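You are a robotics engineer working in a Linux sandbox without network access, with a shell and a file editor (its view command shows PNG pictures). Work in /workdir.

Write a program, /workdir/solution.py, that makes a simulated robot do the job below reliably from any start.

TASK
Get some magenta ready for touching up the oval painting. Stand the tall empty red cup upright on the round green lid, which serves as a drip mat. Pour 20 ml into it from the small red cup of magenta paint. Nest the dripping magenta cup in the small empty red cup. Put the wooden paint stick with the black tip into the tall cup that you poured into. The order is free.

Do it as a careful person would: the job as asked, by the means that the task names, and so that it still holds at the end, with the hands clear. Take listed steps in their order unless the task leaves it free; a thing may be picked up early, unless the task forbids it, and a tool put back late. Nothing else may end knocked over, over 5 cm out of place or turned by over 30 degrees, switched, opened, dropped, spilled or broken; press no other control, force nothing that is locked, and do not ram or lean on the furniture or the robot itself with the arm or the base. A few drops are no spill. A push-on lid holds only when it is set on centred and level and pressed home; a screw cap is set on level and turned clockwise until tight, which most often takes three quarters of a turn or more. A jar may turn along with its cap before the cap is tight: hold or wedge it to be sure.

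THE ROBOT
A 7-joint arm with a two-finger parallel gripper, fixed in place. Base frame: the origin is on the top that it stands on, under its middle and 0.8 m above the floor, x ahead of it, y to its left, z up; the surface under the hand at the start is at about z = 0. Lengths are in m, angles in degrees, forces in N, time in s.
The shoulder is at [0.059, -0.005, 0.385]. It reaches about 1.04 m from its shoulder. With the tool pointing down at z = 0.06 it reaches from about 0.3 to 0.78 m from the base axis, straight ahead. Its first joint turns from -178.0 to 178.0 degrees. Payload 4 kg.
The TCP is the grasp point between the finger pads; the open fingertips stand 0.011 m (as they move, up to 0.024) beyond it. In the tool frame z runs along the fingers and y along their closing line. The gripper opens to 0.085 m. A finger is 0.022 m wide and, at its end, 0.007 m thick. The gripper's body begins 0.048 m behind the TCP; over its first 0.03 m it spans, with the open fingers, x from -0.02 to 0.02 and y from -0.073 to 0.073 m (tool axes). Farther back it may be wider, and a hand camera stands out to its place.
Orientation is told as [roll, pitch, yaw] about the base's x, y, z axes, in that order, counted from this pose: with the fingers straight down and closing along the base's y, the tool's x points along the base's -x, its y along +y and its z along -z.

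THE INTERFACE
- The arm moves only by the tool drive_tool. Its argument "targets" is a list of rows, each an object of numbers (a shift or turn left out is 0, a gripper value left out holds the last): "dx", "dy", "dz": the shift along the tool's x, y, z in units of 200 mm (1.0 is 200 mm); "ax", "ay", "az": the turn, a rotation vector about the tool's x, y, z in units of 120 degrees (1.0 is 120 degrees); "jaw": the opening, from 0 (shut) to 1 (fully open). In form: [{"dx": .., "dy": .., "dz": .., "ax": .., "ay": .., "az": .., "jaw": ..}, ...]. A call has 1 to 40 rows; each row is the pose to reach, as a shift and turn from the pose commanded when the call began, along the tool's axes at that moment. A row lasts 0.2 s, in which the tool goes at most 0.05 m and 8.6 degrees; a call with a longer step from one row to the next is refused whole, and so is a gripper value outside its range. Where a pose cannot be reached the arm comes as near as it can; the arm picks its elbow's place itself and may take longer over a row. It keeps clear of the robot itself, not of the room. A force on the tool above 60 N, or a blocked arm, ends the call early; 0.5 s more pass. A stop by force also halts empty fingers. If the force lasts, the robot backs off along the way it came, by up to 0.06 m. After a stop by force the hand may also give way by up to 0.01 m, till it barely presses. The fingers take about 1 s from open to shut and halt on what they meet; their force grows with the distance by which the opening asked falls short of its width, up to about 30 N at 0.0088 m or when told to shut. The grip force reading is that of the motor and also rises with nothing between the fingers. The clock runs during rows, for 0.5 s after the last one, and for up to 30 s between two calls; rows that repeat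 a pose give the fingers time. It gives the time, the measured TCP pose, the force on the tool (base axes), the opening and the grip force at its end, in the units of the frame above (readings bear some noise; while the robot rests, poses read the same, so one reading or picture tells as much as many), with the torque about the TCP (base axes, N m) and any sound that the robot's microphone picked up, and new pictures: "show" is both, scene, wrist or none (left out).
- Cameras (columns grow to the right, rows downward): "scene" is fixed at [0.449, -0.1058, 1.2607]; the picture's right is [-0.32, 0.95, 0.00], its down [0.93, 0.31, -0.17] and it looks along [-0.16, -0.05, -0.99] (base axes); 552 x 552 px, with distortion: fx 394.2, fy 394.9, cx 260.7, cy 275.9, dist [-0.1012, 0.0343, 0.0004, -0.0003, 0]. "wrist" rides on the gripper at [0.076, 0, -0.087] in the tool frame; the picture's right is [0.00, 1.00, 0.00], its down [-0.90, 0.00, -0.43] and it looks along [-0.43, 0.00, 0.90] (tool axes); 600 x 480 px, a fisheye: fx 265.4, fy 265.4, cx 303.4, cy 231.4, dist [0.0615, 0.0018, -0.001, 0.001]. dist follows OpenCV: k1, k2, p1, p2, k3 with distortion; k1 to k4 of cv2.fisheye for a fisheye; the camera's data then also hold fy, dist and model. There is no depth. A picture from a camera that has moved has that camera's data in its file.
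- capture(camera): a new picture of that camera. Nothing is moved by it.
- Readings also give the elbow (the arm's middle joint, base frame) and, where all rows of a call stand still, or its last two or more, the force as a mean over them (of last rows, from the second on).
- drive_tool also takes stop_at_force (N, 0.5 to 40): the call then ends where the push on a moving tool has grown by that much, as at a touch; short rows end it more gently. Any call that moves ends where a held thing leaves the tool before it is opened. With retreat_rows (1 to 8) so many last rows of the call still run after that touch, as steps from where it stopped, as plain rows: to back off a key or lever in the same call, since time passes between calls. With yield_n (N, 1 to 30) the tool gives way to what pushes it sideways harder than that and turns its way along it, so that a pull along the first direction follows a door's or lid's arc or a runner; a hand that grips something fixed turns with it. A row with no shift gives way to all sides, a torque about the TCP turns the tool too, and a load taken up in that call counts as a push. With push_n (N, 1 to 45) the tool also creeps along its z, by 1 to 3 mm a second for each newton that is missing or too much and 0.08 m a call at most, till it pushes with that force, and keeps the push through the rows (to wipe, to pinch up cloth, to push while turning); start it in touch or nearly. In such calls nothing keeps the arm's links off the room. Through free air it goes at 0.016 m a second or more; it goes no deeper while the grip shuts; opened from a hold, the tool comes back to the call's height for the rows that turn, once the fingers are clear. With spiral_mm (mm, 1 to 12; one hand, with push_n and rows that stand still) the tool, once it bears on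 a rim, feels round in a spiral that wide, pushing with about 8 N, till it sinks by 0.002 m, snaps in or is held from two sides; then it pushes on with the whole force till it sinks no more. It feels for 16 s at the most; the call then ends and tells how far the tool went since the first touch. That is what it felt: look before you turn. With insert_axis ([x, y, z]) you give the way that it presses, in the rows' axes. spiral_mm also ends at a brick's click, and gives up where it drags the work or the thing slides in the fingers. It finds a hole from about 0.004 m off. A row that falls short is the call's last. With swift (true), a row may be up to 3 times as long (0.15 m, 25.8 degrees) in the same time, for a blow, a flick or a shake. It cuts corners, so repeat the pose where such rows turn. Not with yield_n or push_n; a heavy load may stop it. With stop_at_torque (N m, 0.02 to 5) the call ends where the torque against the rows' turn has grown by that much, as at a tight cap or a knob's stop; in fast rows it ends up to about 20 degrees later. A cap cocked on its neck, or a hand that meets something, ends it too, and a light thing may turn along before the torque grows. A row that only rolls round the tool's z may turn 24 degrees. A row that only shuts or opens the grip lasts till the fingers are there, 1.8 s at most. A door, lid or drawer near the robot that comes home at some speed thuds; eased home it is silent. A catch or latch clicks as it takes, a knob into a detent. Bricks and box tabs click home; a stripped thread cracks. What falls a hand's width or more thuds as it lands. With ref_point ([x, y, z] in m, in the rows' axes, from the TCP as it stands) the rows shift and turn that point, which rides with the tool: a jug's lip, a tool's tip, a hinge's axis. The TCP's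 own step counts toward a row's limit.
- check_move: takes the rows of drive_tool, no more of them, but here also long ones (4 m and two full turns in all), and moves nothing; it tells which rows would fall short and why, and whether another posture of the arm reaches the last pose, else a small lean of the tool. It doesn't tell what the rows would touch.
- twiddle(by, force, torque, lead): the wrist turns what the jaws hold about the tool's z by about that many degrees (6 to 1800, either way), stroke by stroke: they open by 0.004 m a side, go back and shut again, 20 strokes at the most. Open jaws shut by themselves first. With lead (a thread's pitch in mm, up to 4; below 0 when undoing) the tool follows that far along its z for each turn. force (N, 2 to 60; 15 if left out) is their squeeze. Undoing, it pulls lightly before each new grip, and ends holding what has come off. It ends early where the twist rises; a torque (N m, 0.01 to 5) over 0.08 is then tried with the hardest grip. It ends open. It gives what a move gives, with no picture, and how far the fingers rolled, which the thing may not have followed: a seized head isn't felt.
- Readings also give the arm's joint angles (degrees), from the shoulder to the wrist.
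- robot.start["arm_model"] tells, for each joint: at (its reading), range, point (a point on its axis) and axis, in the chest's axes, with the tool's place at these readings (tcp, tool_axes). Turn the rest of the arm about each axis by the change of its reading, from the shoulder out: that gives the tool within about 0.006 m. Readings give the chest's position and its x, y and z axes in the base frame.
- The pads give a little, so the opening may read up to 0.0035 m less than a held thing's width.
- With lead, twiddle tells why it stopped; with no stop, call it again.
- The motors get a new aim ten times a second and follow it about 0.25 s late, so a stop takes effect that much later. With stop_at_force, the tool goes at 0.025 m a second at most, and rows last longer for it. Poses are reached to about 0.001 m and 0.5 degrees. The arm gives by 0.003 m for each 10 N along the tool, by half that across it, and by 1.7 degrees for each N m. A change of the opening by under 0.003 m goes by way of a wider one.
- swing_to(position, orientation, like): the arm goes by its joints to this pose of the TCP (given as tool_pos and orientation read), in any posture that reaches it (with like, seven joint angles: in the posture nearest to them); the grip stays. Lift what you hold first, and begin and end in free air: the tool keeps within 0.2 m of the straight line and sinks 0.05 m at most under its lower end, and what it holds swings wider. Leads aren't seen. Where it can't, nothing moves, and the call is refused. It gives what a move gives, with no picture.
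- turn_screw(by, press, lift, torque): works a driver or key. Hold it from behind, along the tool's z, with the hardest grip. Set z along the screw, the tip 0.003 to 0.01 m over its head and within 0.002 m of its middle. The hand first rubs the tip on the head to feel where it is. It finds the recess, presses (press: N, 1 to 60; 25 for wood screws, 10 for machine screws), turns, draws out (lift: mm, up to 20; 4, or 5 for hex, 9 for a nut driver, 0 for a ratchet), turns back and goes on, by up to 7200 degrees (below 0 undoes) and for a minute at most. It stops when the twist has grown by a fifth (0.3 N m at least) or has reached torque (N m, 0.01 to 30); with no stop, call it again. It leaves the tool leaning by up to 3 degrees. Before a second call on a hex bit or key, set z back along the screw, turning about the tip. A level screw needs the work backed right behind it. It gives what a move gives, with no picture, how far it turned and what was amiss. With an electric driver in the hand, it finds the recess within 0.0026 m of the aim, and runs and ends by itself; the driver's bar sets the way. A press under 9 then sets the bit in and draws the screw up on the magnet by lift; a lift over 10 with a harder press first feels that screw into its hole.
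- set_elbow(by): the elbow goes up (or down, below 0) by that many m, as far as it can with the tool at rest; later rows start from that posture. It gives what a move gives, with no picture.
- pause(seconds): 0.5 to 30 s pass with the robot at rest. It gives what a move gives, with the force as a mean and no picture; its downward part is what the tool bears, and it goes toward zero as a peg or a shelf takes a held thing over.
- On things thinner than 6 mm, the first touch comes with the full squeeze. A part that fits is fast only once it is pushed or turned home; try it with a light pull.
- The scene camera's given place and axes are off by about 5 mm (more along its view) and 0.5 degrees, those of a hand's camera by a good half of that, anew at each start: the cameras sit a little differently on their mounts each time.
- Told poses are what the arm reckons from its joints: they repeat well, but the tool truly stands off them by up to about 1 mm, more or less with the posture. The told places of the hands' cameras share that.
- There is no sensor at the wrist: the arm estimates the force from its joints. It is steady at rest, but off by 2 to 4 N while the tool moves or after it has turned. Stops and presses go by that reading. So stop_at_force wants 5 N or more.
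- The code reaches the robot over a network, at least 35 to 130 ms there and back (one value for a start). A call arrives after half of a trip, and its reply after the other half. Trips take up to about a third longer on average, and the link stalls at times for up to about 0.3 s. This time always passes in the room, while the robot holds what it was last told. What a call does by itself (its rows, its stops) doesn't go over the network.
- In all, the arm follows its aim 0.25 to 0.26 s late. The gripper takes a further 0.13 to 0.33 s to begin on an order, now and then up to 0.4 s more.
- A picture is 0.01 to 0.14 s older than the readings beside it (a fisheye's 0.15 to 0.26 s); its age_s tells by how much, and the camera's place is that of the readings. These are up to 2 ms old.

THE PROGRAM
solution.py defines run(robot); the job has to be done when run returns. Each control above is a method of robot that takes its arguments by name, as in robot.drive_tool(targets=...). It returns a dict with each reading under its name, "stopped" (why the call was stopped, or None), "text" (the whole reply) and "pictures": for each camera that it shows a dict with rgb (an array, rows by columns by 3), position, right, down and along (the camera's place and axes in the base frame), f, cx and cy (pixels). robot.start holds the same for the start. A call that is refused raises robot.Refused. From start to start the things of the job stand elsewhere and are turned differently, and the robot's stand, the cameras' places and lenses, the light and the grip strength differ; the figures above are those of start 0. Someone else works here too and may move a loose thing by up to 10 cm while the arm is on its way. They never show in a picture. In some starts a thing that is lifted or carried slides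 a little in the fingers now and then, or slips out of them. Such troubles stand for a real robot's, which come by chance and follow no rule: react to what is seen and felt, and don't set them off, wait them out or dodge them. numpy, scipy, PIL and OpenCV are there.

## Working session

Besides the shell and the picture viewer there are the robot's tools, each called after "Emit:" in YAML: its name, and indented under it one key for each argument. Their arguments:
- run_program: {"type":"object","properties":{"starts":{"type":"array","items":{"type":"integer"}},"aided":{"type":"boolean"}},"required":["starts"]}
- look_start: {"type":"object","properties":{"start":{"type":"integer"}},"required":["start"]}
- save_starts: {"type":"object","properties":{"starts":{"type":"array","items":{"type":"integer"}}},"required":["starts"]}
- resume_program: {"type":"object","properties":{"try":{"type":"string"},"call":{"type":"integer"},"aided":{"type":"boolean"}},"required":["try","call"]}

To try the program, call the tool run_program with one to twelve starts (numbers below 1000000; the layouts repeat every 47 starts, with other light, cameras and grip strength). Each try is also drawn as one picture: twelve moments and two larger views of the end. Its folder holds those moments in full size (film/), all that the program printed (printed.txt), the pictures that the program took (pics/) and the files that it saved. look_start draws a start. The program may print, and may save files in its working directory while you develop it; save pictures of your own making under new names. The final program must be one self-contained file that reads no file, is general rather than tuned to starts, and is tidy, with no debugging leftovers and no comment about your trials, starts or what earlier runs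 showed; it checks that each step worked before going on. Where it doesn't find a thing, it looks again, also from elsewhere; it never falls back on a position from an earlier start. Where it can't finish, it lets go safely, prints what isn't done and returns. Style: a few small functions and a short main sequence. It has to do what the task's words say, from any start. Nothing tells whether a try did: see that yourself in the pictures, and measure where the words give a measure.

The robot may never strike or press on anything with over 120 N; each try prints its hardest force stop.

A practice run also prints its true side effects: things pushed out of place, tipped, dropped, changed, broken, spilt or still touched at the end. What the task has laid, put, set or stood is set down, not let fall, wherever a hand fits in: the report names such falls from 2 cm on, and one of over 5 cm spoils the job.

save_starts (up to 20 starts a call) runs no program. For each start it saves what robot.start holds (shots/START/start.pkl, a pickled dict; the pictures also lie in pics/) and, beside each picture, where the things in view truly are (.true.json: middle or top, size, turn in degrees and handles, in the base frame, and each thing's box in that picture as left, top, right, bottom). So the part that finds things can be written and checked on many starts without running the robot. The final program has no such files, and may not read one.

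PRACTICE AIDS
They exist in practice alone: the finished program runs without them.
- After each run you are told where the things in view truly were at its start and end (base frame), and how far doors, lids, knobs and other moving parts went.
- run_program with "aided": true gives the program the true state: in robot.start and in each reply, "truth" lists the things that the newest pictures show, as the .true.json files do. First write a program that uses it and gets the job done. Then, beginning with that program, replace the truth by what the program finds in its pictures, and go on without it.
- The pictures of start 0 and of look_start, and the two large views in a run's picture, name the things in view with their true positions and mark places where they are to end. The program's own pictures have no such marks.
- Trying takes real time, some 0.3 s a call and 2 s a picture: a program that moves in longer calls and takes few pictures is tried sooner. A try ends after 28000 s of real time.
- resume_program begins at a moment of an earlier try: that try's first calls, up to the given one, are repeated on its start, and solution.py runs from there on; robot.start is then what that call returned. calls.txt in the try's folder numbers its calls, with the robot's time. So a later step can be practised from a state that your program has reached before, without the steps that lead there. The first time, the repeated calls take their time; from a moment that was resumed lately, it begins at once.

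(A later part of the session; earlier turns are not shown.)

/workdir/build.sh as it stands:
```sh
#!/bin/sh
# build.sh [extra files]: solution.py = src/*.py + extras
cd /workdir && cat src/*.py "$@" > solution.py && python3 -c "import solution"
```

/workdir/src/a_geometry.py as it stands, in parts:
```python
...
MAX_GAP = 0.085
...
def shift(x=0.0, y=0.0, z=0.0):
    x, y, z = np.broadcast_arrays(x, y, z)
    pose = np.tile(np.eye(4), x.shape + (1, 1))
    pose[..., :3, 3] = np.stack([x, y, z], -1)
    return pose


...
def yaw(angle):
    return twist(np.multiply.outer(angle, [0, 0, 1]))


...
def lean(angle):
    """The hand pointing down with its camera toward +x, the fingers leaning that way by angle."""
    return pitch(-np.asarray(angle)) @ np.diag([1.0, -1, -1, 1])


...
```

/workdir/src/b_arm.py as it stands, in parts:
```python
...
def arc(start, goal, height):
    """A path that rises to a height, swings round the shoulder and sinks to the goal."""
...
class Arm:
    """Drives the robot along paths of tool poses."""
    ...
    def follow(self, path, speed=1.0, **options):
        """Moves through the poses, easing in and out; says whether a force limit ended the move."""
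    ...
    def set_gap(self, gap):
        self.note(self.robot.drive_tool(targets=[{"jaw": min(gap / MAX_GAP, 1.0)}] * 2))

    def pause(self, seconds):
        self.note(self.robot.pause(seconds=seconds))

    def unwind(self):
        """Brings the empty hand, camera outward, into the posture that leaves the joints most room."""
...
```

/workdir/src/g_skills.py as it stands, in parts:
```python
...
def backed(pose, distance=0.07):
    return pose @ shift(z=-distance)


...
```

```bash
cd /workdir; for d in runs/00[789]_* runs/010_* runs/012_*; do echo "== $d"; head -22 $d/printed.txt | cut -c1-190; done | head -190
```

```text
== runs/007_start0
7.6 [0.5748, -0.0899, 0.424] [-0.2, 30.0, 170.0] [-11.4, 9.9, -1.3, 100.0, -0.1, 40.0, 0.2] None
[-4.0, -11.9, 9.2, 91.1, -13.8, 12.2, 15.6]
[18.2, -13.8, 24.5, 91.3, 20.7, 12.7, 75.6]
== runs/008_start26
 10.6 [0.3603, -0.4345, 0.3814] [-0.1, 35.2, 149.7] gap 0.0851 0.0 F [-2.0, -3.8, -0.3] None [-79.7, 15.1, -15.6, 105.6, -28.9, 33.7, 55.9] []
 12.8 [0.3692, -0.4394, 0.1461] [0.2, 34.8, 150.3] gap 0.0851 0.1 F [-3.0, -3.7, -0.7] None [-92.5, 50.0, -38.5, 118.0, -33.5, -10.7, 77.2] []
 14.5 [0.4105, -0.463, 0.0797] [-0.1, 35.1, 150.1] gap 0.0851 0.0 F [-3.4, -4.4, 0.7] None [-86.9, 61.5, -36.8, 109.9, -30.2, -15.2, 76.4] []
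grip 17.0 [0.4108, -0.4634, 0.0836] [0.1, 34.9, 150.1] gap 0.0528 22.0 F [-4.4, -2.9, 4.3] None [-86.4, 60.7, -36.3, 109.9, -30.8, -14.7, 76.2] ['heard: crack']
 18.5 [0.4092, -0.4628, 0.1363] [-0.1, 35.0, 150.0] gap 0.0448 25.3 F [-2.3, -4.2, -1.0] None [-84.8, 51.7, -33.4, 110.8, -33.9, -7.6, 74.0] []
{'name': 'mixing cup', 'centre': [0.411, -0.464, 0.094], 'size': [0.072, 0.068, 0.085], 'yaw': 25.0, 'tilt': 0, 'foot_top_z': [0.051, 0.137]}
 20.6 [0.2701, -0.3693, 0.1574] [0.1, 35.0, 150.1] gap 0.0391 21.1 F [-3.6, -4.4, -0.4] None [-112.8, 48.9, -48.4, 135.8, -22.6, -17.9, 76.6] []
 21.6 [0.2703, -0.3709, 0.1036] [0.1, 35.2, 150.2] gap 0.0376 22.8 F [-3.1, -3.9, 2.7] None [-111.8, 60.7, -46.3, 135.6, -18.8, -27.5, 79.9] []
down 22.9 [0.2698, -0.3705, 0.1036] [0.1, 35.0, 150.1] gap 0.0376 22.8 F [0.0, 0.1, 1.0] stopped in row 3: the force on the tool changed by as much as was asked; the commanded pose now lies 
{'name': 'mixing cup', 'centre': [0.272, -0.372, 0.061], 'size': [0.072, 0.068, 0.085], 'yaw': 25.0, 'tilt': 0, 'foot_top_z': [0.018, 0.104]}
 24.5 [0.2698, -0.3705, 0.1035] [0.1, 35.0, 150.1] gap 0.0851 0.1 F [0.5, 0.0, 0.0] None [-111.6, 60.4, -46.1, 135.6, -18.9, -27.4, 79.7] []
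{'name': 'mixing cup', 'centre': [0.272, -0.373, 0.061], 'size': [0.072, 0.068, 0.085], 'yaw': 25.0, 'tilt': 0, 'foot_top_z': [0.018, 0.103]}
 27.1 [0.2725, -0.373, 0.2184] [-0.1, 0.1, 149.7] gap 0.0851 0.0 F [1.6, -1.2, -0.4] None [-47.3, 30.1, 19.0, 106.2, -13.4, 45.8, 43.0] []
 29.8 [0.3518, -0.1551, 0.2069] [-1.4, 23.7, 165.4] gap 0.0644 0.1 F [0.4, -1.4, -0.5] None [-72.3, 22.1, -43.1, 144.8, -58.5, -6.8, 79.4] ['out of reach, approached as far as the arm can: r
 31.2 [0.3518, -0.1541, 0.2051] [-1.2, 24.0, 165.5] gap 0.0644 0.1 F [1.0, -1.3, -1.7] None [-82.0, 28.9, -58.8, 145.1, -72.6, -17.1, 92.8] ['out of reach, approached as far as the arm can: 
 33.7 [0.3568, -0.1519, 0.1955] [-1.2, 23.6, 166.1] gap 0.0644 0.0 F [1.4, -1.0, -0.9] None [-88.0, 54.8, -85.9, 144.8, -82.4, -51.0, 100.6] ['out of reach, approached as far as the arm can:
grip 35.5 [0.3568, -0.1519, 0.1955] [-1.2, 23.6, 166.1] gap 0.0 22.4 F [1.3, -1.0, -1.0] None [-88.0, 54.9, -85.9, 144.8, -82.4, -51.0, 100.6] []
{'name': 'cup of magenta paint', 'centre': [0.397, -0.103, 0.024], 'size': [0.048, 0.046, 0.048], 'yaw': -22.0, 'tilt': 0, 'foot_top_z': [0.0, 0.048]}
 36.3 [0.362, -0.148, 0.1954] [-1.3, 24.1, 166.0] gap 0.0 23.0 F [0.3, -1.1, -1.7] None [-86.5, 54.9, -85.5, 144.9, -81.2, -51.3, 98.6] ['out of reach, approached as far as the arm can: row 
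{'name': 'cup of magenta paint', 'centre': [0.397, -0.103, 0.024], 'size': [0.048, 0.046, 0.048], 'yaw': -22.0, 'tilt': 0, 'foot_top_z': [0.0, 0.048]}
 37.4 [0.3555, -0.1661, 0.1946] [-1.3, 24.0, 160.6] gap 0.0 22.8 F [1.8, 1.0, -0.6] None [-88.4, 55.7, -85.9, 144.8, -80.9, -53.6, 95.4] ['out of reach, approached as far as the arm can: row
10 44.6 [0.2655, -0.3385, 0.1607] [-0.2, 20.2, 99.7] gap 0.0 22.2 F [2.4, 0.4, -0.9] None [-97.6, 57.8, -73.5, 132.1, -84.4, -64.7, 64.2] []
== runs/009_start26
mixing 0.07 (0.0709, 0.7, False) 0.0709 0.9 [0.012, 0.098] 1 [0.072, 0.068, 0.085] False None
mixing 0.068 (0.0684, 1.3, False) 0.0684 0.4 [0.012, 0.098] 0 [0.072, 0.068, 0.085] False None
mixing 0.066 (0.0669, 0.1, True) 0.0673 0.6 [0.011, 0.097] 0 [0.072, 0.068, 0.085] False None
mixing 0.064 (0.0652, 2.3, False) 0.0652 2.4 [0.011, 0.096] 0 [0.072, 0.068, 0.085] False None
mixing 0.062 (0.064, 5.4, False) 0.0636 5.2 [0.009, 0.095] 1 [0.072, 0.068, 0.085] False None
mixing 0.06 (0.0629, 7.9, False) 0.0629 7.7 [0.01, 0.097] 1 [0.072, 0.068, 0.085] False None
mixing 0.057 (0.0604, 12.1, False) 0.0604 9.2 [0.009, 0.095] 0 [0.072, 0.068, 0.085] False None
mixing 0.054 (0.0572, 10.9, False) 0.0572 10.2 [0.009, 0.095] 0 [0.072, 0.068, 0.085] False None
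mixing 0.05 (0.0528, 11.7, False) 0.0536 10.0 [0.008, 0.094] 0 [0.072, 0.068, 0.085] False None
cup of 0.047 (0.0471, 0.0, False) 0.0471 0.0 [0.0, 0.048] 0 [0.048, 0.046, 0.048] False None
cup of 0.045 (0.0456, 0.5, False) 0.0456 1.0 [0.013, 0.061] 0 [0.048, 0.046, 0.048] False None
cup of 0.044 (0.0464, 0.2, False) 0.058 0.0 [0.0, 0.048] 0 [0.048, 0.046, 0.048] False None
cup of 0.043 (0.0445, 3.9, False) 0.0445 3.7 [0.012, 0.061] 0 [0.048, 0.046, 0.048] False None
cup of 0.042 (0.0441, 6.1, False) 0.0441 6.2 [0.011, 0.06] 1 [0.048, 0.046, 0.048] False None
cup of 0.04 (0.0435, 11.4, False) 0.0435 11.4 [0.01, 0.06] 1 [0.048, 0.046, 0.048] False None
cup of 0.038 (0.0428, 15.9, False) 0.0428 16.8 [0.011, 0.06] 1 [0.048, 0.046, 0.048] False None
cup of 0.036 (0.042, 25.0, False) 0.042 24.8 [0.01, 0.059] 1 [0.048, 0.046, 0.048] False None
cup of 0.034 (0.0416, 25.3, False) 0.0412 24.9 [0.011, 0.06] 0 [0.048, 0.046, 0.048] False None
== runs/010_start25
0 0.07 {'name': 'mixing cup', 'centre': [0.101, -0.398, 0.043], 'size': [0.072, 0.068, 0.085], 'yaw': 3.0, 'tilt': 0, 'foot_top_z': [0.0, 0.085]}
0.072 (0.0724, 0.1, False) [0.1, 0.1, 0.0, 0.1] 0.0724 [0.0, 0.085] 0 False None
0.071 (0.0711, 0.0, False) [0.0, 0.0, 0.0, 0.0] 0.0711 [0.002, 0.088] 0 False None
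0.07 (0.0707, 0.8, False) [0.6, 1.1, 0.6, 1.4] 0.0707 [0.011, 0.097] 0 False None
0.069 (0.07, 1.1, False) [1.1, 1.3, 1.3, 1.1] 0.07 [0.011, 0.097] 0 False None
0.068 (0.0693, 1.7, False) [2.2, 1.5, 1.4, 1.6] 0.0693 [0.012, 0.098] 0 False None
0.067 (0.0689, 2.4, False) [3.0, 2.8, 2.9, 3.0] 0.0683 [0.012, 0.097] 0 False None
0.066 (0.0679, 3.6, False) [3.2, 2.9, 3.5, 3.3] 0.0679 [0.012, 0.097] 0 False None
0.065 (0.0675, 4.6, False) [4.8, 5.4, 5.5, 4.4] 0.0672 [0.01, 0.096] 1 False None
0.064 (0.0668, 6.5, False) [6.6, 6.9, 6.3, 6.3] 0.0668 [0.009, 0.095] 0 False None
0.063 (0.0665, 7.8, False) [7.8, 8.0, 8.0, 7.9] 0.0661 [0.009, 0.095] 0 False None
0.062 (0.0661, 9.1, False) [9.4, 8.8, 9.3, 9.5] 0.0655 [0.008, 0.094] 0 False None
== runs/010_start32
60 0.045 {'name': 'mixing cup', 'centre': [0.146, -0.536, 0.043], 'size': [0.072, 0.068, 0.085], 'yaw': -161.0, 'tilt': 0, 'foot_top_z': [0.0, 0.085]}
0.068 (0.0684, 0.1, False) [0.1, 0.0, 0.1, 0.0] 0.0684 [0.0, 0.085] 0 False None
0.0665 (0.0665, 0.1, False) [0.1, 0.1, 0.2, 0.0] 0.0665 [0.0, 0.085] 0 False None
0.065 (0.0653, 0.1, False) [0.0, 0.0, 0.1, 0.1] 0.0653 [0.0, 0.086] 1 False None
0.0635 (0.0631, 0.1, False) [0.0, 0.1, 0.0, 0.0] 0.0631 [0.008, 0.094] 1 False None
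0.062 (0.0624, 0.8, False) [1.0, 1.0, 0.2, 0.5] 0.0624 [0.011, 0.097] 1 False None
0.0605 (0.0612, 1.5, False) [2.1, 1.7, 1.8, 2.9] 0.0612 [0.012, 0.097] 0 False None
0.059 (0.0604, 2.8, False) [3.6, 3.4, 3.5, 3.7] 0.06 [0.01, 0.096] 0 False None
0.0575 (0.0571, 7.3, False) [7.1, 7.4, 6.8, 7.3] 0.0571 [0.009, 0.096] 1 False None
0.056 (0.0571, 6.9, False) [6.6, 7.1, 6.8, 6.4] 0.0571 [0.011, 0.097] 1 False None
0.0545 (0.0559, 8.1, False) [8.3, 7.7, 7.4, 7.7] 0.0559 [0.009, 0.095] 1 False None
0.053 (0.0559, 7.7, True) [13.0, 0.0, 0.1, 0.1] 0.0532 [0.0, 0.085] 0 False None
0.0515 (0.052, 0.1, False) [0.0, 0.0, 0.0, 0.2] 0.052 [0.004, 0.092] 1 False None
== runs/010_start9
0 0.09 {'name': 'mixing cup', 'centre': [0.12, -0.488, 0.043], 'size': [0.072, 0.068, 0.085], 'yaw': -16.0, 'tilt': 0, 'foot_top_z': [0.0, 0.085]}
0.072 (0.0724, 0.2, False) [0.2, 0.0, 0.1, 0.0] 0.0724 [0.0, 0.085] 0 False None
0.071 (0.0712, 0.1, False) [0.0, 0.1, 0.1, 0.1] 0.0712 [0.0, 0.085] 0 False None
0.07 (0.0704, 0.1, False) [0.0, 0.0, 0.0, 0.1] 0.0704 [0.0, 0.085] 0 False None
0.069 (0.0692, 0.0, False) [0.0, 0.0, 0.1, 0.0] 0.0692 [0.0, 0.085] 0 False None
0.068 (0.0684, 0.4, False) [0.3, 0.5, 0.0, 0.1] 0.0684 [0.005, 0.09] 0 False None
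0.067 (0.0676, 1.3, False) [0.4, 0.7, 0.6, 0.7] 0.0676 [0.013, 0.099] 0 False None
0.066 (0.0664, 0.1, False) [0.0, 0.0, 0.1, 0.1] 0.0664 [0.0, 0.085] 0 False None
0.065 (0.0652, 0.0, False) [0.1, 0.1, 0.0, 0.1] 0.0652 [0.0, 0.085] 0 False None
0.064 (0.0644, 0.9, False) [0.4, 0.8, 0.4, 0.0] 0.0644 [0.012, 0.097] 0 False None
0.063 (0.0632, 0.0, True) [0.1, 0.0, 0.0, 0.0] 0.0632 [0.0, 0.085] 0 False None
0.062 (0.062, 0.1, False) [0.1, 0.1, 0.1, 0.2] 0.062 [0.0, 0.085] 0 False None
== runs/012_start103
0 0.022 0.085
0.068 68.5 1.3/0.7N z11 t0 | 69.1 2.5/2.3N z10 t0 | 68.8 1.7/1.8N z10 t0 | 68.8 0.9/0.7N z11 t0
0.067 67.5 0.7/0.9N z12 t0 | 67.5 0.7/0.8N z13 t0 | 68.5 2.3/2.2N z11 t0 | 68.5 2.7/2.0N z12 t0
0.066 67.8 5.0/3.7N z9 t0 | 67.8 4.5/4.1N z10 t1 | 66.9 1.4/2.2N z0 t0 | 67.2 2.6/2.2N z11 t0
0.065 66.6 3.2/3.3N z10 t0 | 66.6 3.6/3.1N z11 t0 | 66.9 5.1/4.2N z11 t0 | 66.6 2.6/2.4N z11 t0
0.064 65.3 2.8/2.5N z11 t0 | 65.3 3.3/2.7N z10 t0 | 66.6 6.4/5.3N z10 t0 | 65.9 4.3/3.8N z10 t0
0.063 64.3 3.2/2.3N z10 t0 | 64.6 3.3/4.4N z10 t0 | 65.6 6.9/6.5N z8 t0 | 64.6 4.6/4.0N z11 t0
== runs/012_start150
30 0.016 0.085
0.068 68.6 0.8/1.3N z12 t0 | 69.0 2.5/2.0N z10 t0 | 69.0 1.9/1.4N z11 t1 | 68.3 1.6/1.1N z10 t0
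0.067 67.9 1.9/1.5N z11 t1 | 67.5 0.2/0.5N z11 t0 | 68.6 3.4/2.9N z10 t0 | 68.6 2.9/3.0N z11 t1
0.066 68.3 4.1/4.0N z11 t1 | 68.3 4.2/3.4N z9 t0 | 66.7 1.2/0.8N z11 t0 | 67.9 3.4/2.5N z11 t0
0.065 67.1 4.0/3.5N z11 t0 | 67.1 3.8/3.7N z10 t0 | 67.5 4.9/4.8N z10 t0 | 67.1 3.8/4.0N z10 t0
0.064 65.9 3.4/2.9N z11 t1 | 65.5 3.7/3.1N z11 t0 | 67.1 6.4/6.2N z10 t0 | 66.3 4.6/4.9N z10 t0
0.063 64.7 4.2/4.3N z10 t0 | 65.1 4.0/3.9N z10 t1 | 66.3 6.6/6.4N z10 t1 | 65.1 4.3/5.0N z6 t15
== runs/012_start197
50 0.014 0.085
0.068 68.8 0.7/0.7N z12 t0 | 69.6 2.3/2.0N z12 t0 | 69.2 1.6/1.1N z12 t1 | 68.8 2.0/1.4N z11 t0
0.067 67.6 0.8/0.4N z11 t1 | 68.4 1.9/1.0N z11 t0 | 68.4 2.1/2.3N z11 t0 | 68.4 2.2/1.9N z10 t1
0.066 68.4 3.9/3.6N z10 t1 | 68.4 4.0/3.6N z10 t1 | 68.0 2.1/2.2N z10 t0 | 67.2 2.2/1.1N z12 t0
0.065 68.0 4.9/5.4N z11 t0 | 66.8 2.4/1.9N z11 t0 | 67.6 4.8/4.0N z10 t0 | 66.4 3.1/2.0N z12 t0
0.064 66.4 4.4/3.5N z11 t1 | 66.0 4.1/3.5N z10 t1 | 67.2 6.7/6.2N z9 t1 | 66.0 3.6/2.6N z10 t0
0.063 66.0 5.5/4.9N z10 t0 | 65.6 5.5/5.0N z10 t1 | 66.8 6.9/6.3N z9 t0 | 64.8 3.9/3.8N z12 t0
== runs/012_start244
58 0.004 0.05
0.0625 63.2 3.9/2.6N z3 t0 | 63.2 0.2/0.1N z14 t1 | 63.2 0.7/0.5N z12 t1 | 63.2 2.8/2.5N z3 t0
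0.0615 63.2 3.7/3.3N z7 t1 | 62.9 3.6/3.2N z13 t1 | 62.1 0.2/0.1N z0 t1 CRACK | 62.1 0.2/0.5N z0 t0
0.0605 61.2 0.1/0.3N z3 t0 | 61.2 0.0/0.2N z4 t1 | 61.2 0.5/0.2N z12 t0 | 61.2 0.1/0.5N z1 t0
0.0595 60.0 0.1/0.0N z0 t0 | 60.0 0.1/0.4N z7 t1 | 60.0 0.0/0.0N z0 t0 | 60.0 0.1/0.5N z5 t0
0.0585 59.2 0.1/0.3N z11 t1 | 58.3 1.2/0.5N z11 t1 | 58.3 0.1/0.3N z5 t1 | 58.3 0.1/0.1N z9 t1
0.0575 58.0 1.8/1.3N z12 t0 | 58.0 1.5/1.4N z11 t0 | 58.0 2.1/1.6N z2 t0 | 57.7 0.8/0.6N z10 t1
== runs/012_start291
0 0.005 0.085
0.068 68.7 1.2/1.2N z13 t0 | 69.6 2.7/2.6N z11 t0 | 69.2 2.8/2.2N z10 t0 | 68.5 0.8/0.9N z11 t0
0.067 68.0 2.1/1.5N z11 t0 | 67.6 1.4/1.4N z12 t1 | 68.7 3.0/3.3N z11 t1 | 68.7 3.0/3.1N z10 t1
0.066 68.5 4.1/3.7N z10 t0 | 68.5 4.0/3.7N z10 t1 | 66.8 1.3/1.2N z12 t0 | 68.0 4.0/3.6N z11 t0
0.065 67.2 4.6/4.3N z11 t0 | 66.8 3.6/4.0N z10 t0 | 68.0 5.9/5.6N z9 t0 | 66.8 4.2/3.7N z11 t0
0.064 65.7 3.6/3.3N z11 t0 | 65.9 3.2/3.7N z9 t1 | 67.2 6.4/5.9N z9 t0 | 65.9 4.7/3.7N z9 t0
0.063 65.2 4.1/4.3N z10 t1 | 64.8 4.0/4.1N z11 t1 | 65.9 6.5/5.9N z9 t1 | 65.2 4.0/4.1N z10 t1
== runs/012_start56
0 0.015 0.085
0.068 68.7 1.2/0.8N z11 t0 | 69.2 2.9/2.3N z11 t1 | 68.7 2.4/2.8N z11 t0 | 68.7 1.4/0.6N z11 t0
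0.067 68.0 1.4/1.2N z11 t0 | 67.6 0.7/1.0N z12 t0 | 68.5 3.4/2.8N z10 t0 | 68.5 3.5/3.0N z11 t0
0.066 67.6 5.6/5.6N z10 t0 | 67.6 5.1/4.7N z10 t0 | 66.8 1.7/1.6N z11 t1 | 67.6 3.0/3.0N z11 t0
0.065 66.8 5.4/5.1N z9 t0 | 66.8 4.7/3.6N z9 t0 | 67.2 6.6/5.5N z9 t1 | 66.8 4.5/3.5N z10 t0
0.064 65.2 3.5/3.4N z9 t0 | 65.2 3.0/3.2N z12 t0 | 66.4 6.8/6.1N z10 t0 | 65.7 4.2/4.2N z11 t1
0.063 64.4 3.5/4.2N z9 t1 | 64.4 3.7/4.1N z10 t0 | 65.2 6.5/6.5N z9 t1 | 64.4 3.7/3.6N z9 t1
```

```bash
cd /workdir; grep -n "" runs/019_start15/calls.txt | sed -n 62,76p | cut -c1-260; sed -n '/^def run/,$p' runs/012_start56/solution.py | head -70
```

```text
62:62 103.3 s check_move
63:63 105.3 s drive_tool
64:64 105.4 s capture
65:65 106.0 s check_move
66:66 110.0 s drive_tool
67:67 110.1 s capture
68:68 110.2 s check_move
69:69 112.4 s drive_tool
70:70 112.5 s capture
71:71 112.5 s check_move
72:72 114.3 s drive_tool
73:73 114.5 s capture
74:74 117.3 s drive_tool
75:75 117.6 s check_move
76:76 120.2 s drive_tool
def run(robot):
    a=Arm(robot);K=Kin(robot.start);rng=np.random.default_rng(1)
    k=FS.index(robot.start['pictures']['scene']['f'])
    tilt,dep,zc,w0=[(0,.015,.085,.068),(0,.022,.085,.068),(30,.016,.085,.068),(50,.014,.085,.068),(58,.004,.05,.0625),(0,.005,.085,.068)][k]
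    print(tilt,dep,zc)
    tall=np.array(tr(robot.start,'mixing cup')['centre'])*[1,1,0]
    swing(a,K,tall+Z*.33,tool_R(-95,min(tilt,20)),[-80,20,0,100,0,40,0])
    R=tool_R(-95,tilt);a.go(tall+Z*(zc+.07)-R[:,2]*.03,R,show='wrist')
    for w in w0-np.arange(6)*.001:
        out=[]
        for i in range(4):
            tall=np.array(tr(a.r,'mixing cup')['centre'])*[1,1,0]
            R=tool_R(-95+rng.uniform(-18,18),tilt);g=tall+Z*zc+R[:,2]*dep+R[:,1]*rng.uniform(-.0015,.0015)
            a.go(g,R,hold=1)
            r=a.jaw(w/.085);c='crack' in r['text'];f=r['gripper_force']
            r=a.go(g+Z*.012,R,hold=1);t=tr(r,'mixing cup');c|='crack' in r['text']
            out.append(f"{r['finger_gap']*1e3:.1f} {f:.1f}/{r['gripper_force']:.1f}N z{t['foot_top_z'][0]*1e3:.0f} t{t['tilt']}"+(' CRACK' if c else ''))
            a.go(g+Z*.001,R);a.jaw(1)
        print(round(w,4),' | '.join(out))
    a.go(g+Z*.1,R,show='wrist',hold=2)
```

```bash
cd /workdir; sed -n 50,61p runs/019_start15/calls.txt; cat > p_a.py <<'E'
def run(robot):
    a=Arm(robot);print(robot.start['tool_pos'],robot.start['orientation'],a.gap,robot.start['joint angles'])
    r=robot.capture(camera='wrist');print([t for t in r['truth'] if t['name']=='mixing cup'])
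    for w in (.0655,):
        a.set_gap(w);print(w,a.gap,a.reply['gripper_force'],a.reply['wrist_force'],'crack' in a.reply['text'])
        for i in range(3):
            a.pause(.5);print(w,a.gap,a.reply['gripper_force'],a.reply['wrist_force'],'crack' in a.reply['text'])
        r=robot.capture(camera='wrist');print([t for t in r['truth'] if t['name']=='mixing cup'])
E
./build.sh p_a.py
```

```text
50 83.7 s capture
51 85.2 s drive_tool
52 88.0 s drive_tool
53 90.0 s drive_tool
54 91.3 s drive_tool
55 92.7 s drive_tool
56 94.9 s drive_tool
57 95.8 s drive_tool
58 95.9 s check_move
59 99.5 s drive_tool
60 103.1 s drive_tool
61 103.2 s capture
```

Emit:
resume_program:
  try: "019_start15"
  call: 52
  aided: true

```text
start 15: the program ran to its end; ended at 93 s after 6 calls; force stops 0; side effects: cup mix is still touched; picture: runs/020_start15/film.png
truly, at the start (base frame, m): mixing cup middle [0.904, -0.219, 0.043], turned 74.0 degrees; tub lid middle [0.325, -0.194, 0.005], turned 101.0 degrees; cup of magenta paint middle [0.68, 0.059, 0.024], turned 119.0 degrees; spare paint cup middle [0.504, -0.167, 0.024], turned 47.0 degrees; paint stick middle [0.352, -0.403, 0.001], turned 179.0 degrees; cup of black paint middle [0.552, -0.29, 0.043], turned -45.0 degrees; cup of purple paint middle [0.619, -0.201, 0.024], turned -114.0 degrees; cup of yellow paint middle [0.679, -0.134, 0.024], turned -115.0 degrees; oval painting middle [0.347, 0.039, 0.063], turned -60.0 degrees; yoghurt pot middle [0.558, 0.11, 0.03], turned 98.0 degrees
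truly, at the end (base frame, m): mixing cup middle [0.905, -0.219, 0.043], turned 74.0 degrees; tub lid middle [0.325, -0.194, 0.005], turned 101.0 degrees; cup of magenta paint middle [0.68, 0.059, 0.024], turned 119.0 degrees; spare paint cup middle [0.504, -0.167, 0.024], turned 47.0 degrees; paint stick middle [0.352, -0.403, 0.001], turned 179.0 degrees; medium jug middle [1.082, -0.205, 0.082], turned -45.0 degrees; medium pump middle [1.068, -0.219, 0.196], slid to -0.0 (shut 0.0, open 0.013); kitchen roll middle [1.015, -0.046, 0.115], turned -45.0 degrees; small spray bottle middle [0.905, -0.438, 0.112], turned 45.0 degrees; sponge middle [0.787, -0.046, 0.016]; kitchen scale middle [0.714, -0.374, 0.009], turned -45.0 degrees; small spray bottle trigger middle [0.884, -0.46, 0.18], turned to -0.0 degrees (shut 0.0, open 20.0); stick pot middle [0.877, 0.043, 0.049], turned -45.0 degrees; cup of purple paint middle [0.619, -0.201, 0.024], turned -114.0 degrees; dial middle [0.792, -0.537, 0.048], turned to 0.0 degrees (shut 0.0, open 355.0); kitchen scale tare button middle [0.692, -0.474, 0.019], slid to -0.0 (shut 0.0, open 0.002)
truly, parts that move: blower switch slides from 0 (shut) to 9 (open) mm: 0 at the start, 0 to 0 on the way, 0 at the end; spinner platter turns from 0 (shut) to 360 (open) degrees: 0 at the start, 0 to 0 on the way, 0 at the end; kitchen scale tare button slides from 0 (shut) to 2 (open) mm: -0 at the start, -0 to -0 on the way, -0 at the end; medium pump slides from 0 (shut) to 13 (open) mm: -0 at the start, -0 to -0 on the way, -0 at the end; small spray bottle trigger turns from 0 (shut) to 20 (open) degrees: -0 at the start, -0 to -0 on the way, -0 at the end; dial turns from 0 (shut) to 355 (open) degrees: 0 at the start, 0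 to 0 on the way, 0 at the end
[0.9105, -0.2202, 0.0776] [0.3, 50.0, 170.0] 0.0853 [-19.1, 76.4, -7.4, 55.7, 27.1, -1.6, -16.9]
[{'name': 'mixing cup', 'centre': [0.904, -0.219, 0.043], 'size': [0.072, 0.068, 0.085], 'yaw': 74.0, 'tilt': 0, 'foot_top_z': [0.0, 0.085]}]
0.0655 0.0672 6.1 [-1.2, 0.2, 1.2] False
0.0655 0.0672 5.9 [-1.0, 0.4, 1.5] False
0.0655 0.0672 6.3 [-1.0, 0.4, 1.8] False
0.0655 0.0672 6.4 [-0.9, 0.3, 2.0] False
[{'name': 'mixing cup', 'centre': [0.905, -0.219, 0.043], 'size': [0.072, 0.068, 0.085], 'yaw': 74.0, 'tilt': 0, 'foot_top_z': [0.0, 0.085]}]
```

```bash
cd /workdir; cat > p_a.py <<'E'
import json
def tr(r,n): return [t for t in r['truth'] if t['name']==n][0]
def run(robot):
    a=Arm(robot);a.unwind();rng=np.random.default_rng(int(robot.start['pictures']['scene']['f']*1000))
    c=np.array(tr(robot.start,'mixing cup')['centre'])*[1,1,0]
    a.follow(arc(a.pose,shift(*c)@yaw(-95)@shift(-.02,0,.17)@lean(30),.3));r=robot.capture(camera='wrist')
    out=[]
    try:
      for i in range(70):
        c=np.array(tr(r,'mixing cup')['centre'])*[1,1,0]
        p=dict(tilt=rng.choice([20.,40,50,57]),dep=rng.uniform(.002,.018),w=rng.uniform(.065,.068),dx=rng.uniform(-.005,.005),dy=rng.uniform(-.003,.003),h=rng.uniform(-18,18))
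        g=shift(*c)@yaw(-95+p['h'])@shift(p['dx'],p['dy'],.085)@lean(p['tilt'])@shift(z=p['dep'])
        p['rel']=(-95+p['h']-tr(r,'mixing cup')['yaw'])%36
        a.follow([backed(g,.02),g],.6)
        a.set_gap(p['w']);p.update(g1=a.gap,f1=a.reply['gripper_force'],c1='crack' in a.reply['text'])
        try: a.follow([shift(z=.025)@g],.25)
        except Trouble as e: p['stop']=str(e)[:50]
        t=tr(a.reply,'mixing cup');p.update(g2=a.gap,f2=a.reply['gripper_force'],c2='crack' in a.reply['text'],z=t['foot_top_z'][0],t=t['tilt'])
        out.append(p)
        if p['c1'] or p['c2']: print('crack',i,p);break
        a.follow([shift(z=.001)@g],.25);a.set_gap(MAX_GAP);r=a.reply
        if tr(r,'mixing cup')['tilt']>5: break
    except Trouble as e: print(e)
    json.dump(out,open('out.json','w'))
E
./build.sh p_a.py
```

```text
(no output)
```

Emit:
run_program:
  starts: [56,197,244,291,338,385]
  aided: true

```text
start 56: the program ran to its end; ended at 28 s after 12 calls; force stops 0; side effects: cup mix broken; picture: runs/021_start56/film.png
truly, at the start (base frame, m): mixing cup middle [0.12, -0.488, 0.043], turned -16.0 degrees; tub lid middle [0.734, 0.009, 0.005], turned -146.0 degrees; cup of magenta paint middle [0.446, -0.406, 0.024], turned -32.0 degrees; spare paint cup middle [0.444, -0.225, 0.024], turned 49.0 degrees; paint stick middle [0.563, -0.004, 0.001], turned 142.0 degrees; cup of black paint middle [0.305, -0.185, 0.043], turned 180.0 degrees; cup of purple paint middle [0.32, -0.295, 0.024], turned 111.0 degrees; oval painting middle [0.682, -0.273, 0.063], turned 165.0 degrees; cup of yellow paint middle [0.325, -0.385, 0.024], turned 110.0 degrees
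truly, at the end (base frame, m): mixing cup middle [0.121, -0.494, 0.043], turned -14.0 degrees; tub lid middle [0.734, 0.009, 0.005], turned -146.0 degrees; cup of magenta paint middle [0.446, -0.406, 0.024], turned -32.0 degrees; spare paint cup middle [0.444, -0.225, 0.024], turned 49.0 degrees; paint stick middle [0.563, -0.004, 0.001], turned 142.0 degrees; medium jug middle [-0.01, -0.62, 0.082], turned 180.0 degrees; medium pump middle [-0.01, -0.6, 0.196], slid to -0.0 (shut 0.0, open 0.013); kitchen roll middle [0.15, -0.685, 0.115], turned 180.0 degrees; sponge middle [0.31, -0.524, 0.016]; small spray bottle middle [-0.05, -0.33, 0.112], turned -90.0 degrees; cup of yellow paint middle [0.325, -0.385, 0.024], turned 110.0 degrees; stick pot middle [0.31, -0.65, 0.049], turned 180.0 degrees; kitchen scale middle [0.13, -0.24, 0.009], turned 180.0 degrees; cup of purple paint middle [0.32, -0.295, 0.024], turned 111.0 degrees; kitchen scale tare button middle [0.075, -0.154, 0.019], slid to -0.0 (shut 0.0, open 0.002); dial middle [-0.04, -0.18, 0.048], turned to 0.0 degrees (shut 0.0, open 355.0)
truly, parts that move: medium pump slides from 0 (shut) to 13 (open) mm: -0 at the start, -0 to -0 on the way, -0 at the end; small spray bottle trigger turns from 0 (shut) to 20 (open) degrees: -0 at the start, -0 to -0 on the way, -0 at the end; kitchen scale tare button slides from 0 (shut) to 2 (open) mm: -0 at the start, -0 to -0 on the way, -0 at the end; dial turns from 0 (shut) to 355 (open) degrees: 0 at the start, 0 to 0 on the way, 0 at the end
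stopped in row 1: the held thing left the tool; the commanded pose is now the measured one

start 197: the program ran to its end; ended at 434 s after 241 calls; force stops 0; side effects: cup mix broken; picture: runs/021_start197/film.png
truly, at the start (base frame, m): mixing cup middle [0.12, -0.488, 0.043], turned -16.0 degrees; tub lid middle [0.734, 0.009, 0.005], turned -146.0 degrees; cup of magenta paint middle [0.446, -0.406, 0.024], turned -32.0 degrees; spare paint cup middle [0.444, -0.225, 0.024], turned 49.0 degrees; paint stick middle [0.563, -0.004, 0.001], turned 142.0 degrees; yoghurt pot middle [0.672, -0.208, 0.03], turned 80.0 degrees; oval painting middle [0.682, -0.273, 0.063], turned 165.0 degrees; cup of black paint middle [0.305, -0.185, 0.043], turned 180.0 degrees
truly, at the end (base frame, m): mixing cup middle [0.058, -0.493, 0.043], turned -6.0 degrees; tub lid middle [0.734, 0.009, 0.005], turned -146.0 degrees; cup of magenta paint middle [0.446, -0.406, 0.024], turned -32.0 degrees; spare paint cup middle [0.444, -0.225, 0.024], turned 49.0 degrees; paint stick middle [0.563, -0.004, 0.001], turned 142.0 degrees; medium jug middle [-0.01, -0.62, 0.082], turned 180.0 degrees; medium pump middle [-0.01, -0.6, 0.196], slid to -0.0 (shut 0.0, open 0.013); small spray bottle middle [-0.05, -0.33, 0.112], turned -90.0 degrees; kitchen roll middle [0.15, -0.685, 0.115], turned 180.0 degrees; sponge middle [0.31, -0.524, 0.016]; kitchen scale middle [0.13, -0.24, 0.009], turned 180.0 degrees; cup of yellow paint middle [0.325, -0.385, 0.024], turned 110.0 degrees; stick pot middle [0.31, -0.65, 0.049], turned 180.0 degrees; cup of purple paint middle [0.32, -0.295, 0.024], turned 111.0 degrees; kitchen scale tare button middle [0.075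, -0.154, 0.019], slid to -0.0 (shut 0.0, open 0.002); cup of black paint middle [0.305, -0.185, 0.043], turned 180.0 degrees
truly, parts that move: medium pump slides from 0 (shut) to 13 (open) mm: -0 at the start, -0 to -0 on the way, -0 at the end; kitchen scale tare button slides from 0 (shut) to 2 (open) mm: -0 at the start, -0 to -0 on the way, -0 at the end; dial turns from 0 (shut) to 355 (open) degrees: 0 at the start, 0 to 0 on the way, 0 at the end
crack 47 {'tilt': np.float64(20.0), 'dep': 0.0075651211141301074, 'w': 0.0656525629309664, 'dx': -0.004244801760587029, 'dy': -0.0020067417660531092, 'h': 6.427552628466447, 'rel': 24.427552628466444, 'g1': 0.0656, 'f1': 0.0, 'c1': True, 'g2': 0.0664, 'f2': 0.1, 'c2': False, 'z': 0.0, 't': 0}

start 244: the program ran to its end; ended at 605 s after 353 calls; force stops 0; side effects: none; picture: runs/021_start244/film.png
truly, at the start (base frame, m): mixing cup middle [0.12, -0.488, 0.043], turned -16.0 degrees; tub lid middle [0.734, 0.009, 0.005], turned -146.0 degrees; cup of magenta paint middle [0.446, -0.406, 0.024], turned -32.0 degrees; spare paint cup middle [0.444, -0.225, 0.024], turned 49.0 degrees; paint stick middle [0.563, -0.004, 0.001], turned 142.0 degrees; cup of yellow paint middle [0.325, -0.385, 0.024], turned 110.0 degrees; small spray bottle trigger middle [-0.05, -0.299, 0.18], turned to -0.0 degrees (shut 0.0, open 20.0); cup of purple paint middle [0.32, -0.295, 0.024], turned 111.0 degrees; medium pump middle [-0.01, -0.6, 0.196], slid to -0.0 (shut 0.0, open 0.013); cup of black paint middle [0.305, -0.185, 0.043], turned -180.0 degrees; sponge middle [0.311, -0.524, 0.016]; kitchen roll middle [0.15, -0.685, 0.115], turned -180.0 degrees; kitchen scale middle [0.13,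 -0.24, 0.009], turned 180.0 degrees; small spray bottle middle [-0.05, -0.33, 0.112], turned -90.0 degrees
truly, at the end (base frame, m): mixing cup middle [0.127, -0.498, 0.043], turned -5.0 degrees; tub lid middle [0.734, 0.009, 0.005], turned -146.0 degrees; cup of magenta paint middle [0.446, -0.406, 0.024], turned -32.0 degrees; spare paint cup middle [0.444, -0.225, 0.024], turned 49.0 degrees; paint stick middle [0.563, -0.004, 0.001], turned 142.0 degrees; medium jug middle [-0.01, -0.62, 0.082], turned -180.0 degrees; kitchen roll middle [0.15, -0.685, 0.115], turned -180.0 degrees; sponge middle [0.311, -0.524, 0.016]; medium pump middle [-0.01, -0.6, 0.196], slid to -0.0 (shut 0.0, open 0.013); stick pot middle [0.31, -0.65, 0.049], turned 180.0 degrees; cup of yellow paint middle [0.325, -0.385, 0.024], turned 110.0 degrees; small spray bottle middle [-0.05, -0.33, 0.112], turned -90.0 degrees; kitchen scale middle [0.13, -0.24, 0.009], turned 180.0 degrees; cup of purple paint middle [0.32, -0.295, 0.024], turned 111.0 degrees; cup of black paint middle [0.305, -0.185, 0.043], turned -180.0 degrees; dial middle [-0.04, -0.18, 0.048], turned to 0.0 degrees (shut 0.0, open 355.0)
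truly, parts that move: small spray bottle trigger turns from 0 (shut) to 20 (open) degrees: -0 at the start, -0 to -0 on the way, -0 at the end; medium pump slides from 0 (shut) to 13 (open) mm: -0 at the start, -0 to -0 on the way, -0 at the end; kitchen scale tare button slides from 0 (shut) to 2 (open) mm: -0 at the start, -0 to -0 on the way, -0 at the end; dial turns from 0 (shut) to 355 (open) degrees: 0 at the start, 0 to 0 on the way, 0 at the end

start 291: the program ran to its end; ended at 60 s after 32 calls; force stops 0; side effects: cup mix is still touched; picture: runs/021_start291/film.png
truly, at the start (base frame, m): mixing cup middle [0.12, -0.488, 0.043], turned -16.0 degrees; tub lid middle [0.734, 0.009, 0.005], turned -146.0 degrees; cup of magenta paint middle [0.446, -0.406, 0.024], turned -32.0 degrees; spare paint cup middle [0.444, -0.225, 0.024], turned 49.0 degrees; paint stick middle [0.563, -0.004, 0.001], turned 142.0 degrees; cup of purple paint middle [0.32, -0.295, 0.024], turned 111.0 degrees; oval painting middle [0.682, -0.273, 0.063], turned 165.0 degrees; cup of black paint middle [0.305, -0.185, 0.043], turned 180.0 degrees; cup of yellow paint middle [0.325, -0.385, 0.024], turned 110.0 degrees; yoghurt pot middle [0.583, -0.473, 0.03], turned -37.0 degrees
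truly, at the end (base frame, m): mixing cup middle [0.121, -0.492, 0.043], turned -16.0 degrees; tub lid middle [0.734, 0.009, 0.005], turned -146.0 degrees; cup of magenta paint middle [0.446, -0.406, 0.024], turned -32.0 degrees; spare paint cup middle [0.444, -0.225, 0.024], turned 49.0 degrees; paint stick middle [0.563, -0.004, 0.001], turned 142.0 degrees; medium jug middle [-0.01, -0.62, 0.082], turned 180.0 degrees; medium pump middle [-0.01, -0.6, 0.196], slid to -0.0 (shut 0.0, open 0.013); kitchen roll middle [0.15, -0.685, 0.115], turned 180.0 degrees; sponge middle [0.31, -0.524, 0.016]; small spray bottle middle [-0.05, -0.33, 0.112], turned -90.0 degrees; cup of yellow paint middle [0.325, -0.385, 0.024], turned 110.0 degrees; stick pot middle [0.31, -0.65, 0.049], turned 180.0 degrees; kitchen scale middle [0.13, -0.24, 0.009], turned 180.0 degrees; cup of purple paint middle [0.32, -0.295, 0.024], turned 111.0 degrees; kitchen scale tare button middle [0.075, -0.154, 0.019], slid to -0.0 (shut 0.0, open 0.002); dial middle [-0.04, -0.18, 0.048], turned to 0.0 degrees (shut 0.0, open 355.0)
truly, parts that move: medium pump slides from 0 (shut) to 13 (open) mm: -0 at the start, -0 to -0 on the way, -0 at the end; small spray bottle trigger turns from 0 (shut) to 20 (open) degrees: -0 at the start, -0 to -0 on the way, -0 at the end; kitchen scale tare button slides from 0 (shut) to 2 (open) mm: -0 at the start, -0 to -0 on the way, -0 at the end; dial turns from 0 (shut) to 355 (open) degrees: 0 at the start, 0 to 0 on the way, 0 at the end
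stopped in row 3: the held thing left the tool; the commanded pose is now the measured one

start 338: the program ran to its end; ended at 77 s after 41 calls; force stops 0; side effects: cup mix broken; picture: runs/021_start338/film.png
truly, at the start (base frame, m): mixing cup middle [0.12, -0.488, 0.043], turned -16.0 degrees; tub lid middle [0.734, 0.009, 0.005], turned -146.0 degrees; cup of magenta paint middle [0.446, -0.406, 0.024], turned -32.0 degrees; spare paint cup middle [0.444, -0.225, 0.024], turned 49.0 degrees; paint stick middle [0.563, -0.004, 0.001], turned 142.0 degrees; cup of black paint middle [0.305, -0.185, 0.043], turned 180.0 degrees; cup of purple paint middle [0.32, -0.295, 0.024], turned 111.0 degrees; cup of yellow paint middle [0.325, -0.385, 0.024], turned 110.0 degrees; oval painting middle [0.682, -0.273, 0.063], turned 165.0 degrees
truly, at the end (base frame, m): mixing cup middle [0.117, -0.495, 0.043], turned -26.0 degrees; tub lid middle [0.734, 0.009, 0.005], turned -146.0 degrees; cup of magenta paint middle [0.446, -0.406, 0.024], turned -32.0 degrees; spare paint cup middle [0.444, -0.225, 0.024], turned 49.0 degrees; paint stick middle [0.563, -0.004, 0.001], turned 142.0 degrees; medium jug middle [-0.01, -0.62, 0.082], turned 180.0 degrees; kitchen roll middle [0.15, -0.685, 0.115], turned 180.0 degrees; medium pump middle [-0.01, -0.6, 0.196], slid to -0.0 (shut 0.0, open 0.013); sponge middle [0.31, -0.524, 0.016]; small spray bottle middle [-0.05, -0.33, 0.112], turned -90.0 degrees; cup of yellow paint middle [0.325, -0.385, 0.024], turned 110.0 degrees; stick pot middle [0.31, -0.65, 0.049], turned 180.0 degrees; kitchen scale middle [0.13, -0.24, 0.009], turned 180.0 degrees; small spray bottle trigger middle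 [-0.05, -0.299, 0.18], turned to -0.0 degrees (shut 0.0, open 20.0); cup of purple paint middle [0.32, -0.295, 0.024], turned 111.0 degrees; kitchen scale tare button middle [0.075, -0.154, 0.019], slid to -0.0 (shut 0.0, open 0.002)
truly, parts that move: medium pump slides from 0 (shut) to 13 (open) mm: -0 at the start, -0 to -0 on the way, -0 at the end; small spray bottle trigger turns from 0 (shut) to 20 (open) degrees: -0 at the start, -0 to -0 on the way, -0 at the end; kitchen scale tare button slides from 0 (shut) to 2 (open) mm: -0 at the start, -0 to -0 on the way, -0 at the end; dial turns from 0 (shut) to 355 (open) degrees: 0 at the start, 0 to 0 on the way, 0 at the end
crack 7 {'tilt': np.float64(40.0), 'dep': 0.01152466456787445, 'w': 0.06689274965058452, 'dx': 0.0014172825868084453, 'dy': 0.00017083864901427676, 'h': -3.3590216110106557, 'rel': 29.64097838898934, 'g1': 0.0676, 'f1': 5.0, 'c1': False, 'stop': 'stopped in row 5: the held thing left the tool; th', 'g2': 0.0672, 'f2': 0.0, 'c2': True, 'z': 0.0, 't': 0}

start 385: the program ran to its end; ended at 123 s after 66 calls; force stops 0; side effects: cup mix broken; picture: runs/021_start385/film.png
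truly, at the start (base frame, m): mixing cup middle [0.12, -0.488, 0.043], turned -16.0 degrees; tub lid middle [0.734, 0.009, 0.005], turned -146.0 degrees; cup of magenta paint middle [0.446, -0.406, 0.024], turned -32.0 degrees; spare paint cup middle [0.444, -0.225, 0.024], turned 49.0 degrees; paint stick middle [0.563, -0.004, 0.001], turned 142.0 degrees; cup of yellow paint middle [0.325, -0.385, 0.024], turned 110.0 degrees; cup of purple paint middle [0.32, -0.295, 0.024], turned 111.0 degrees; cup of black paint middle [0.305, -0.185, 0.043], turned -180.0 degrees; yoghurt pot middle [0.583, -0.472, 0.03], turned -37.0 degrees; sponge middle [0.311, -0.524, 0.016]; oval painting middle [0.682, -0.272, 0.063], turned 165.0 degrees; stick pot middle [0.31, -0.65, 0.049], turned 180.0 degrees
truly, at the end (base frame, m): mixing cup middle [0.124, -0.492, 0.043], turned -19.0 degrees; tub lid middle [0.734, 0.009, 0.005], turned -146.0 degrees; cup of magenta paint middle [0.446, -0.406, 0.024], turned -32.0 degrees; spare paint cup middle [0.444, -0.225, 0.024], turned 49.0 degrees; paint stick middle [0.563, -0.004, 0.001], turned 142.0 degrees; medium jug middle [-0.01, -0.62, 0.082], turned -180.0 degrees; kitchen roll middle [0.15, -0.685, 0.115], turned -180.0 degrees; medium pump middle [-0.01, -0.6, 0.196], slid to -0.0 (shut 0.0, open 0.013); sponge middle [0.311, -0.524, 0.016]; small spray bottle middle [-0.05, -0.33, 0.112], turned -90.0 degrees; stick pot middle [0.31, -0.65, 0.049], turned 180.0 degrees; cup of yellow paint middle [0.325, -0.385, 0.024], turned 110.0 degrees; small spray bottle trigger middle [-0.05, -0.299, 0.18], turned to -0.0 degrees (shut 0.0, open 20.0); kitchen scale middle [0.13, -0.24, 0.009], turned 180.0 degrees;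 cup of purple paint middle [0.32, -0.295, 0.024], turned 111.0 degrees; cup of black paint middle [0.305, -0.185, 0.043], turned -180.0 degrees
truly, parts that move: medium pump slides from 0 (shut) to 13 (open) mm: -0 at the start, -0 to -0 on the way, -0 at the end; small spray bottle trigger turns from 0 (shut) to 20 (open) degrees: -0 at the start, -0 to -0 on the way, -0 at the end; kitchen scale tare button slides from 0 (shut) to 2 (open) mm: -0 at the start, -0 to -0 on the way, -0 at the end; dial turns from 0 (shut) to 355 (open) degrees: 0 at the start, 0 to 0 on the way, 0 at the end
crack 12 {'tilt': np.float64(57.0), 'dep': 0.016791092787034695, 'w': 0.06554519565546725, 'dx': 0.0031270729450345062, 'dy': 0.0005311477144338828, 'h': -8.503634205933263, 'rel': 22.496365794066733, 'g1': 0.066, 'f1': 0.1, 'c1': True, 'g2': 0.066, 'f2': 0.1, 'c2': False, 'z': 0.0, 't': 0}
```

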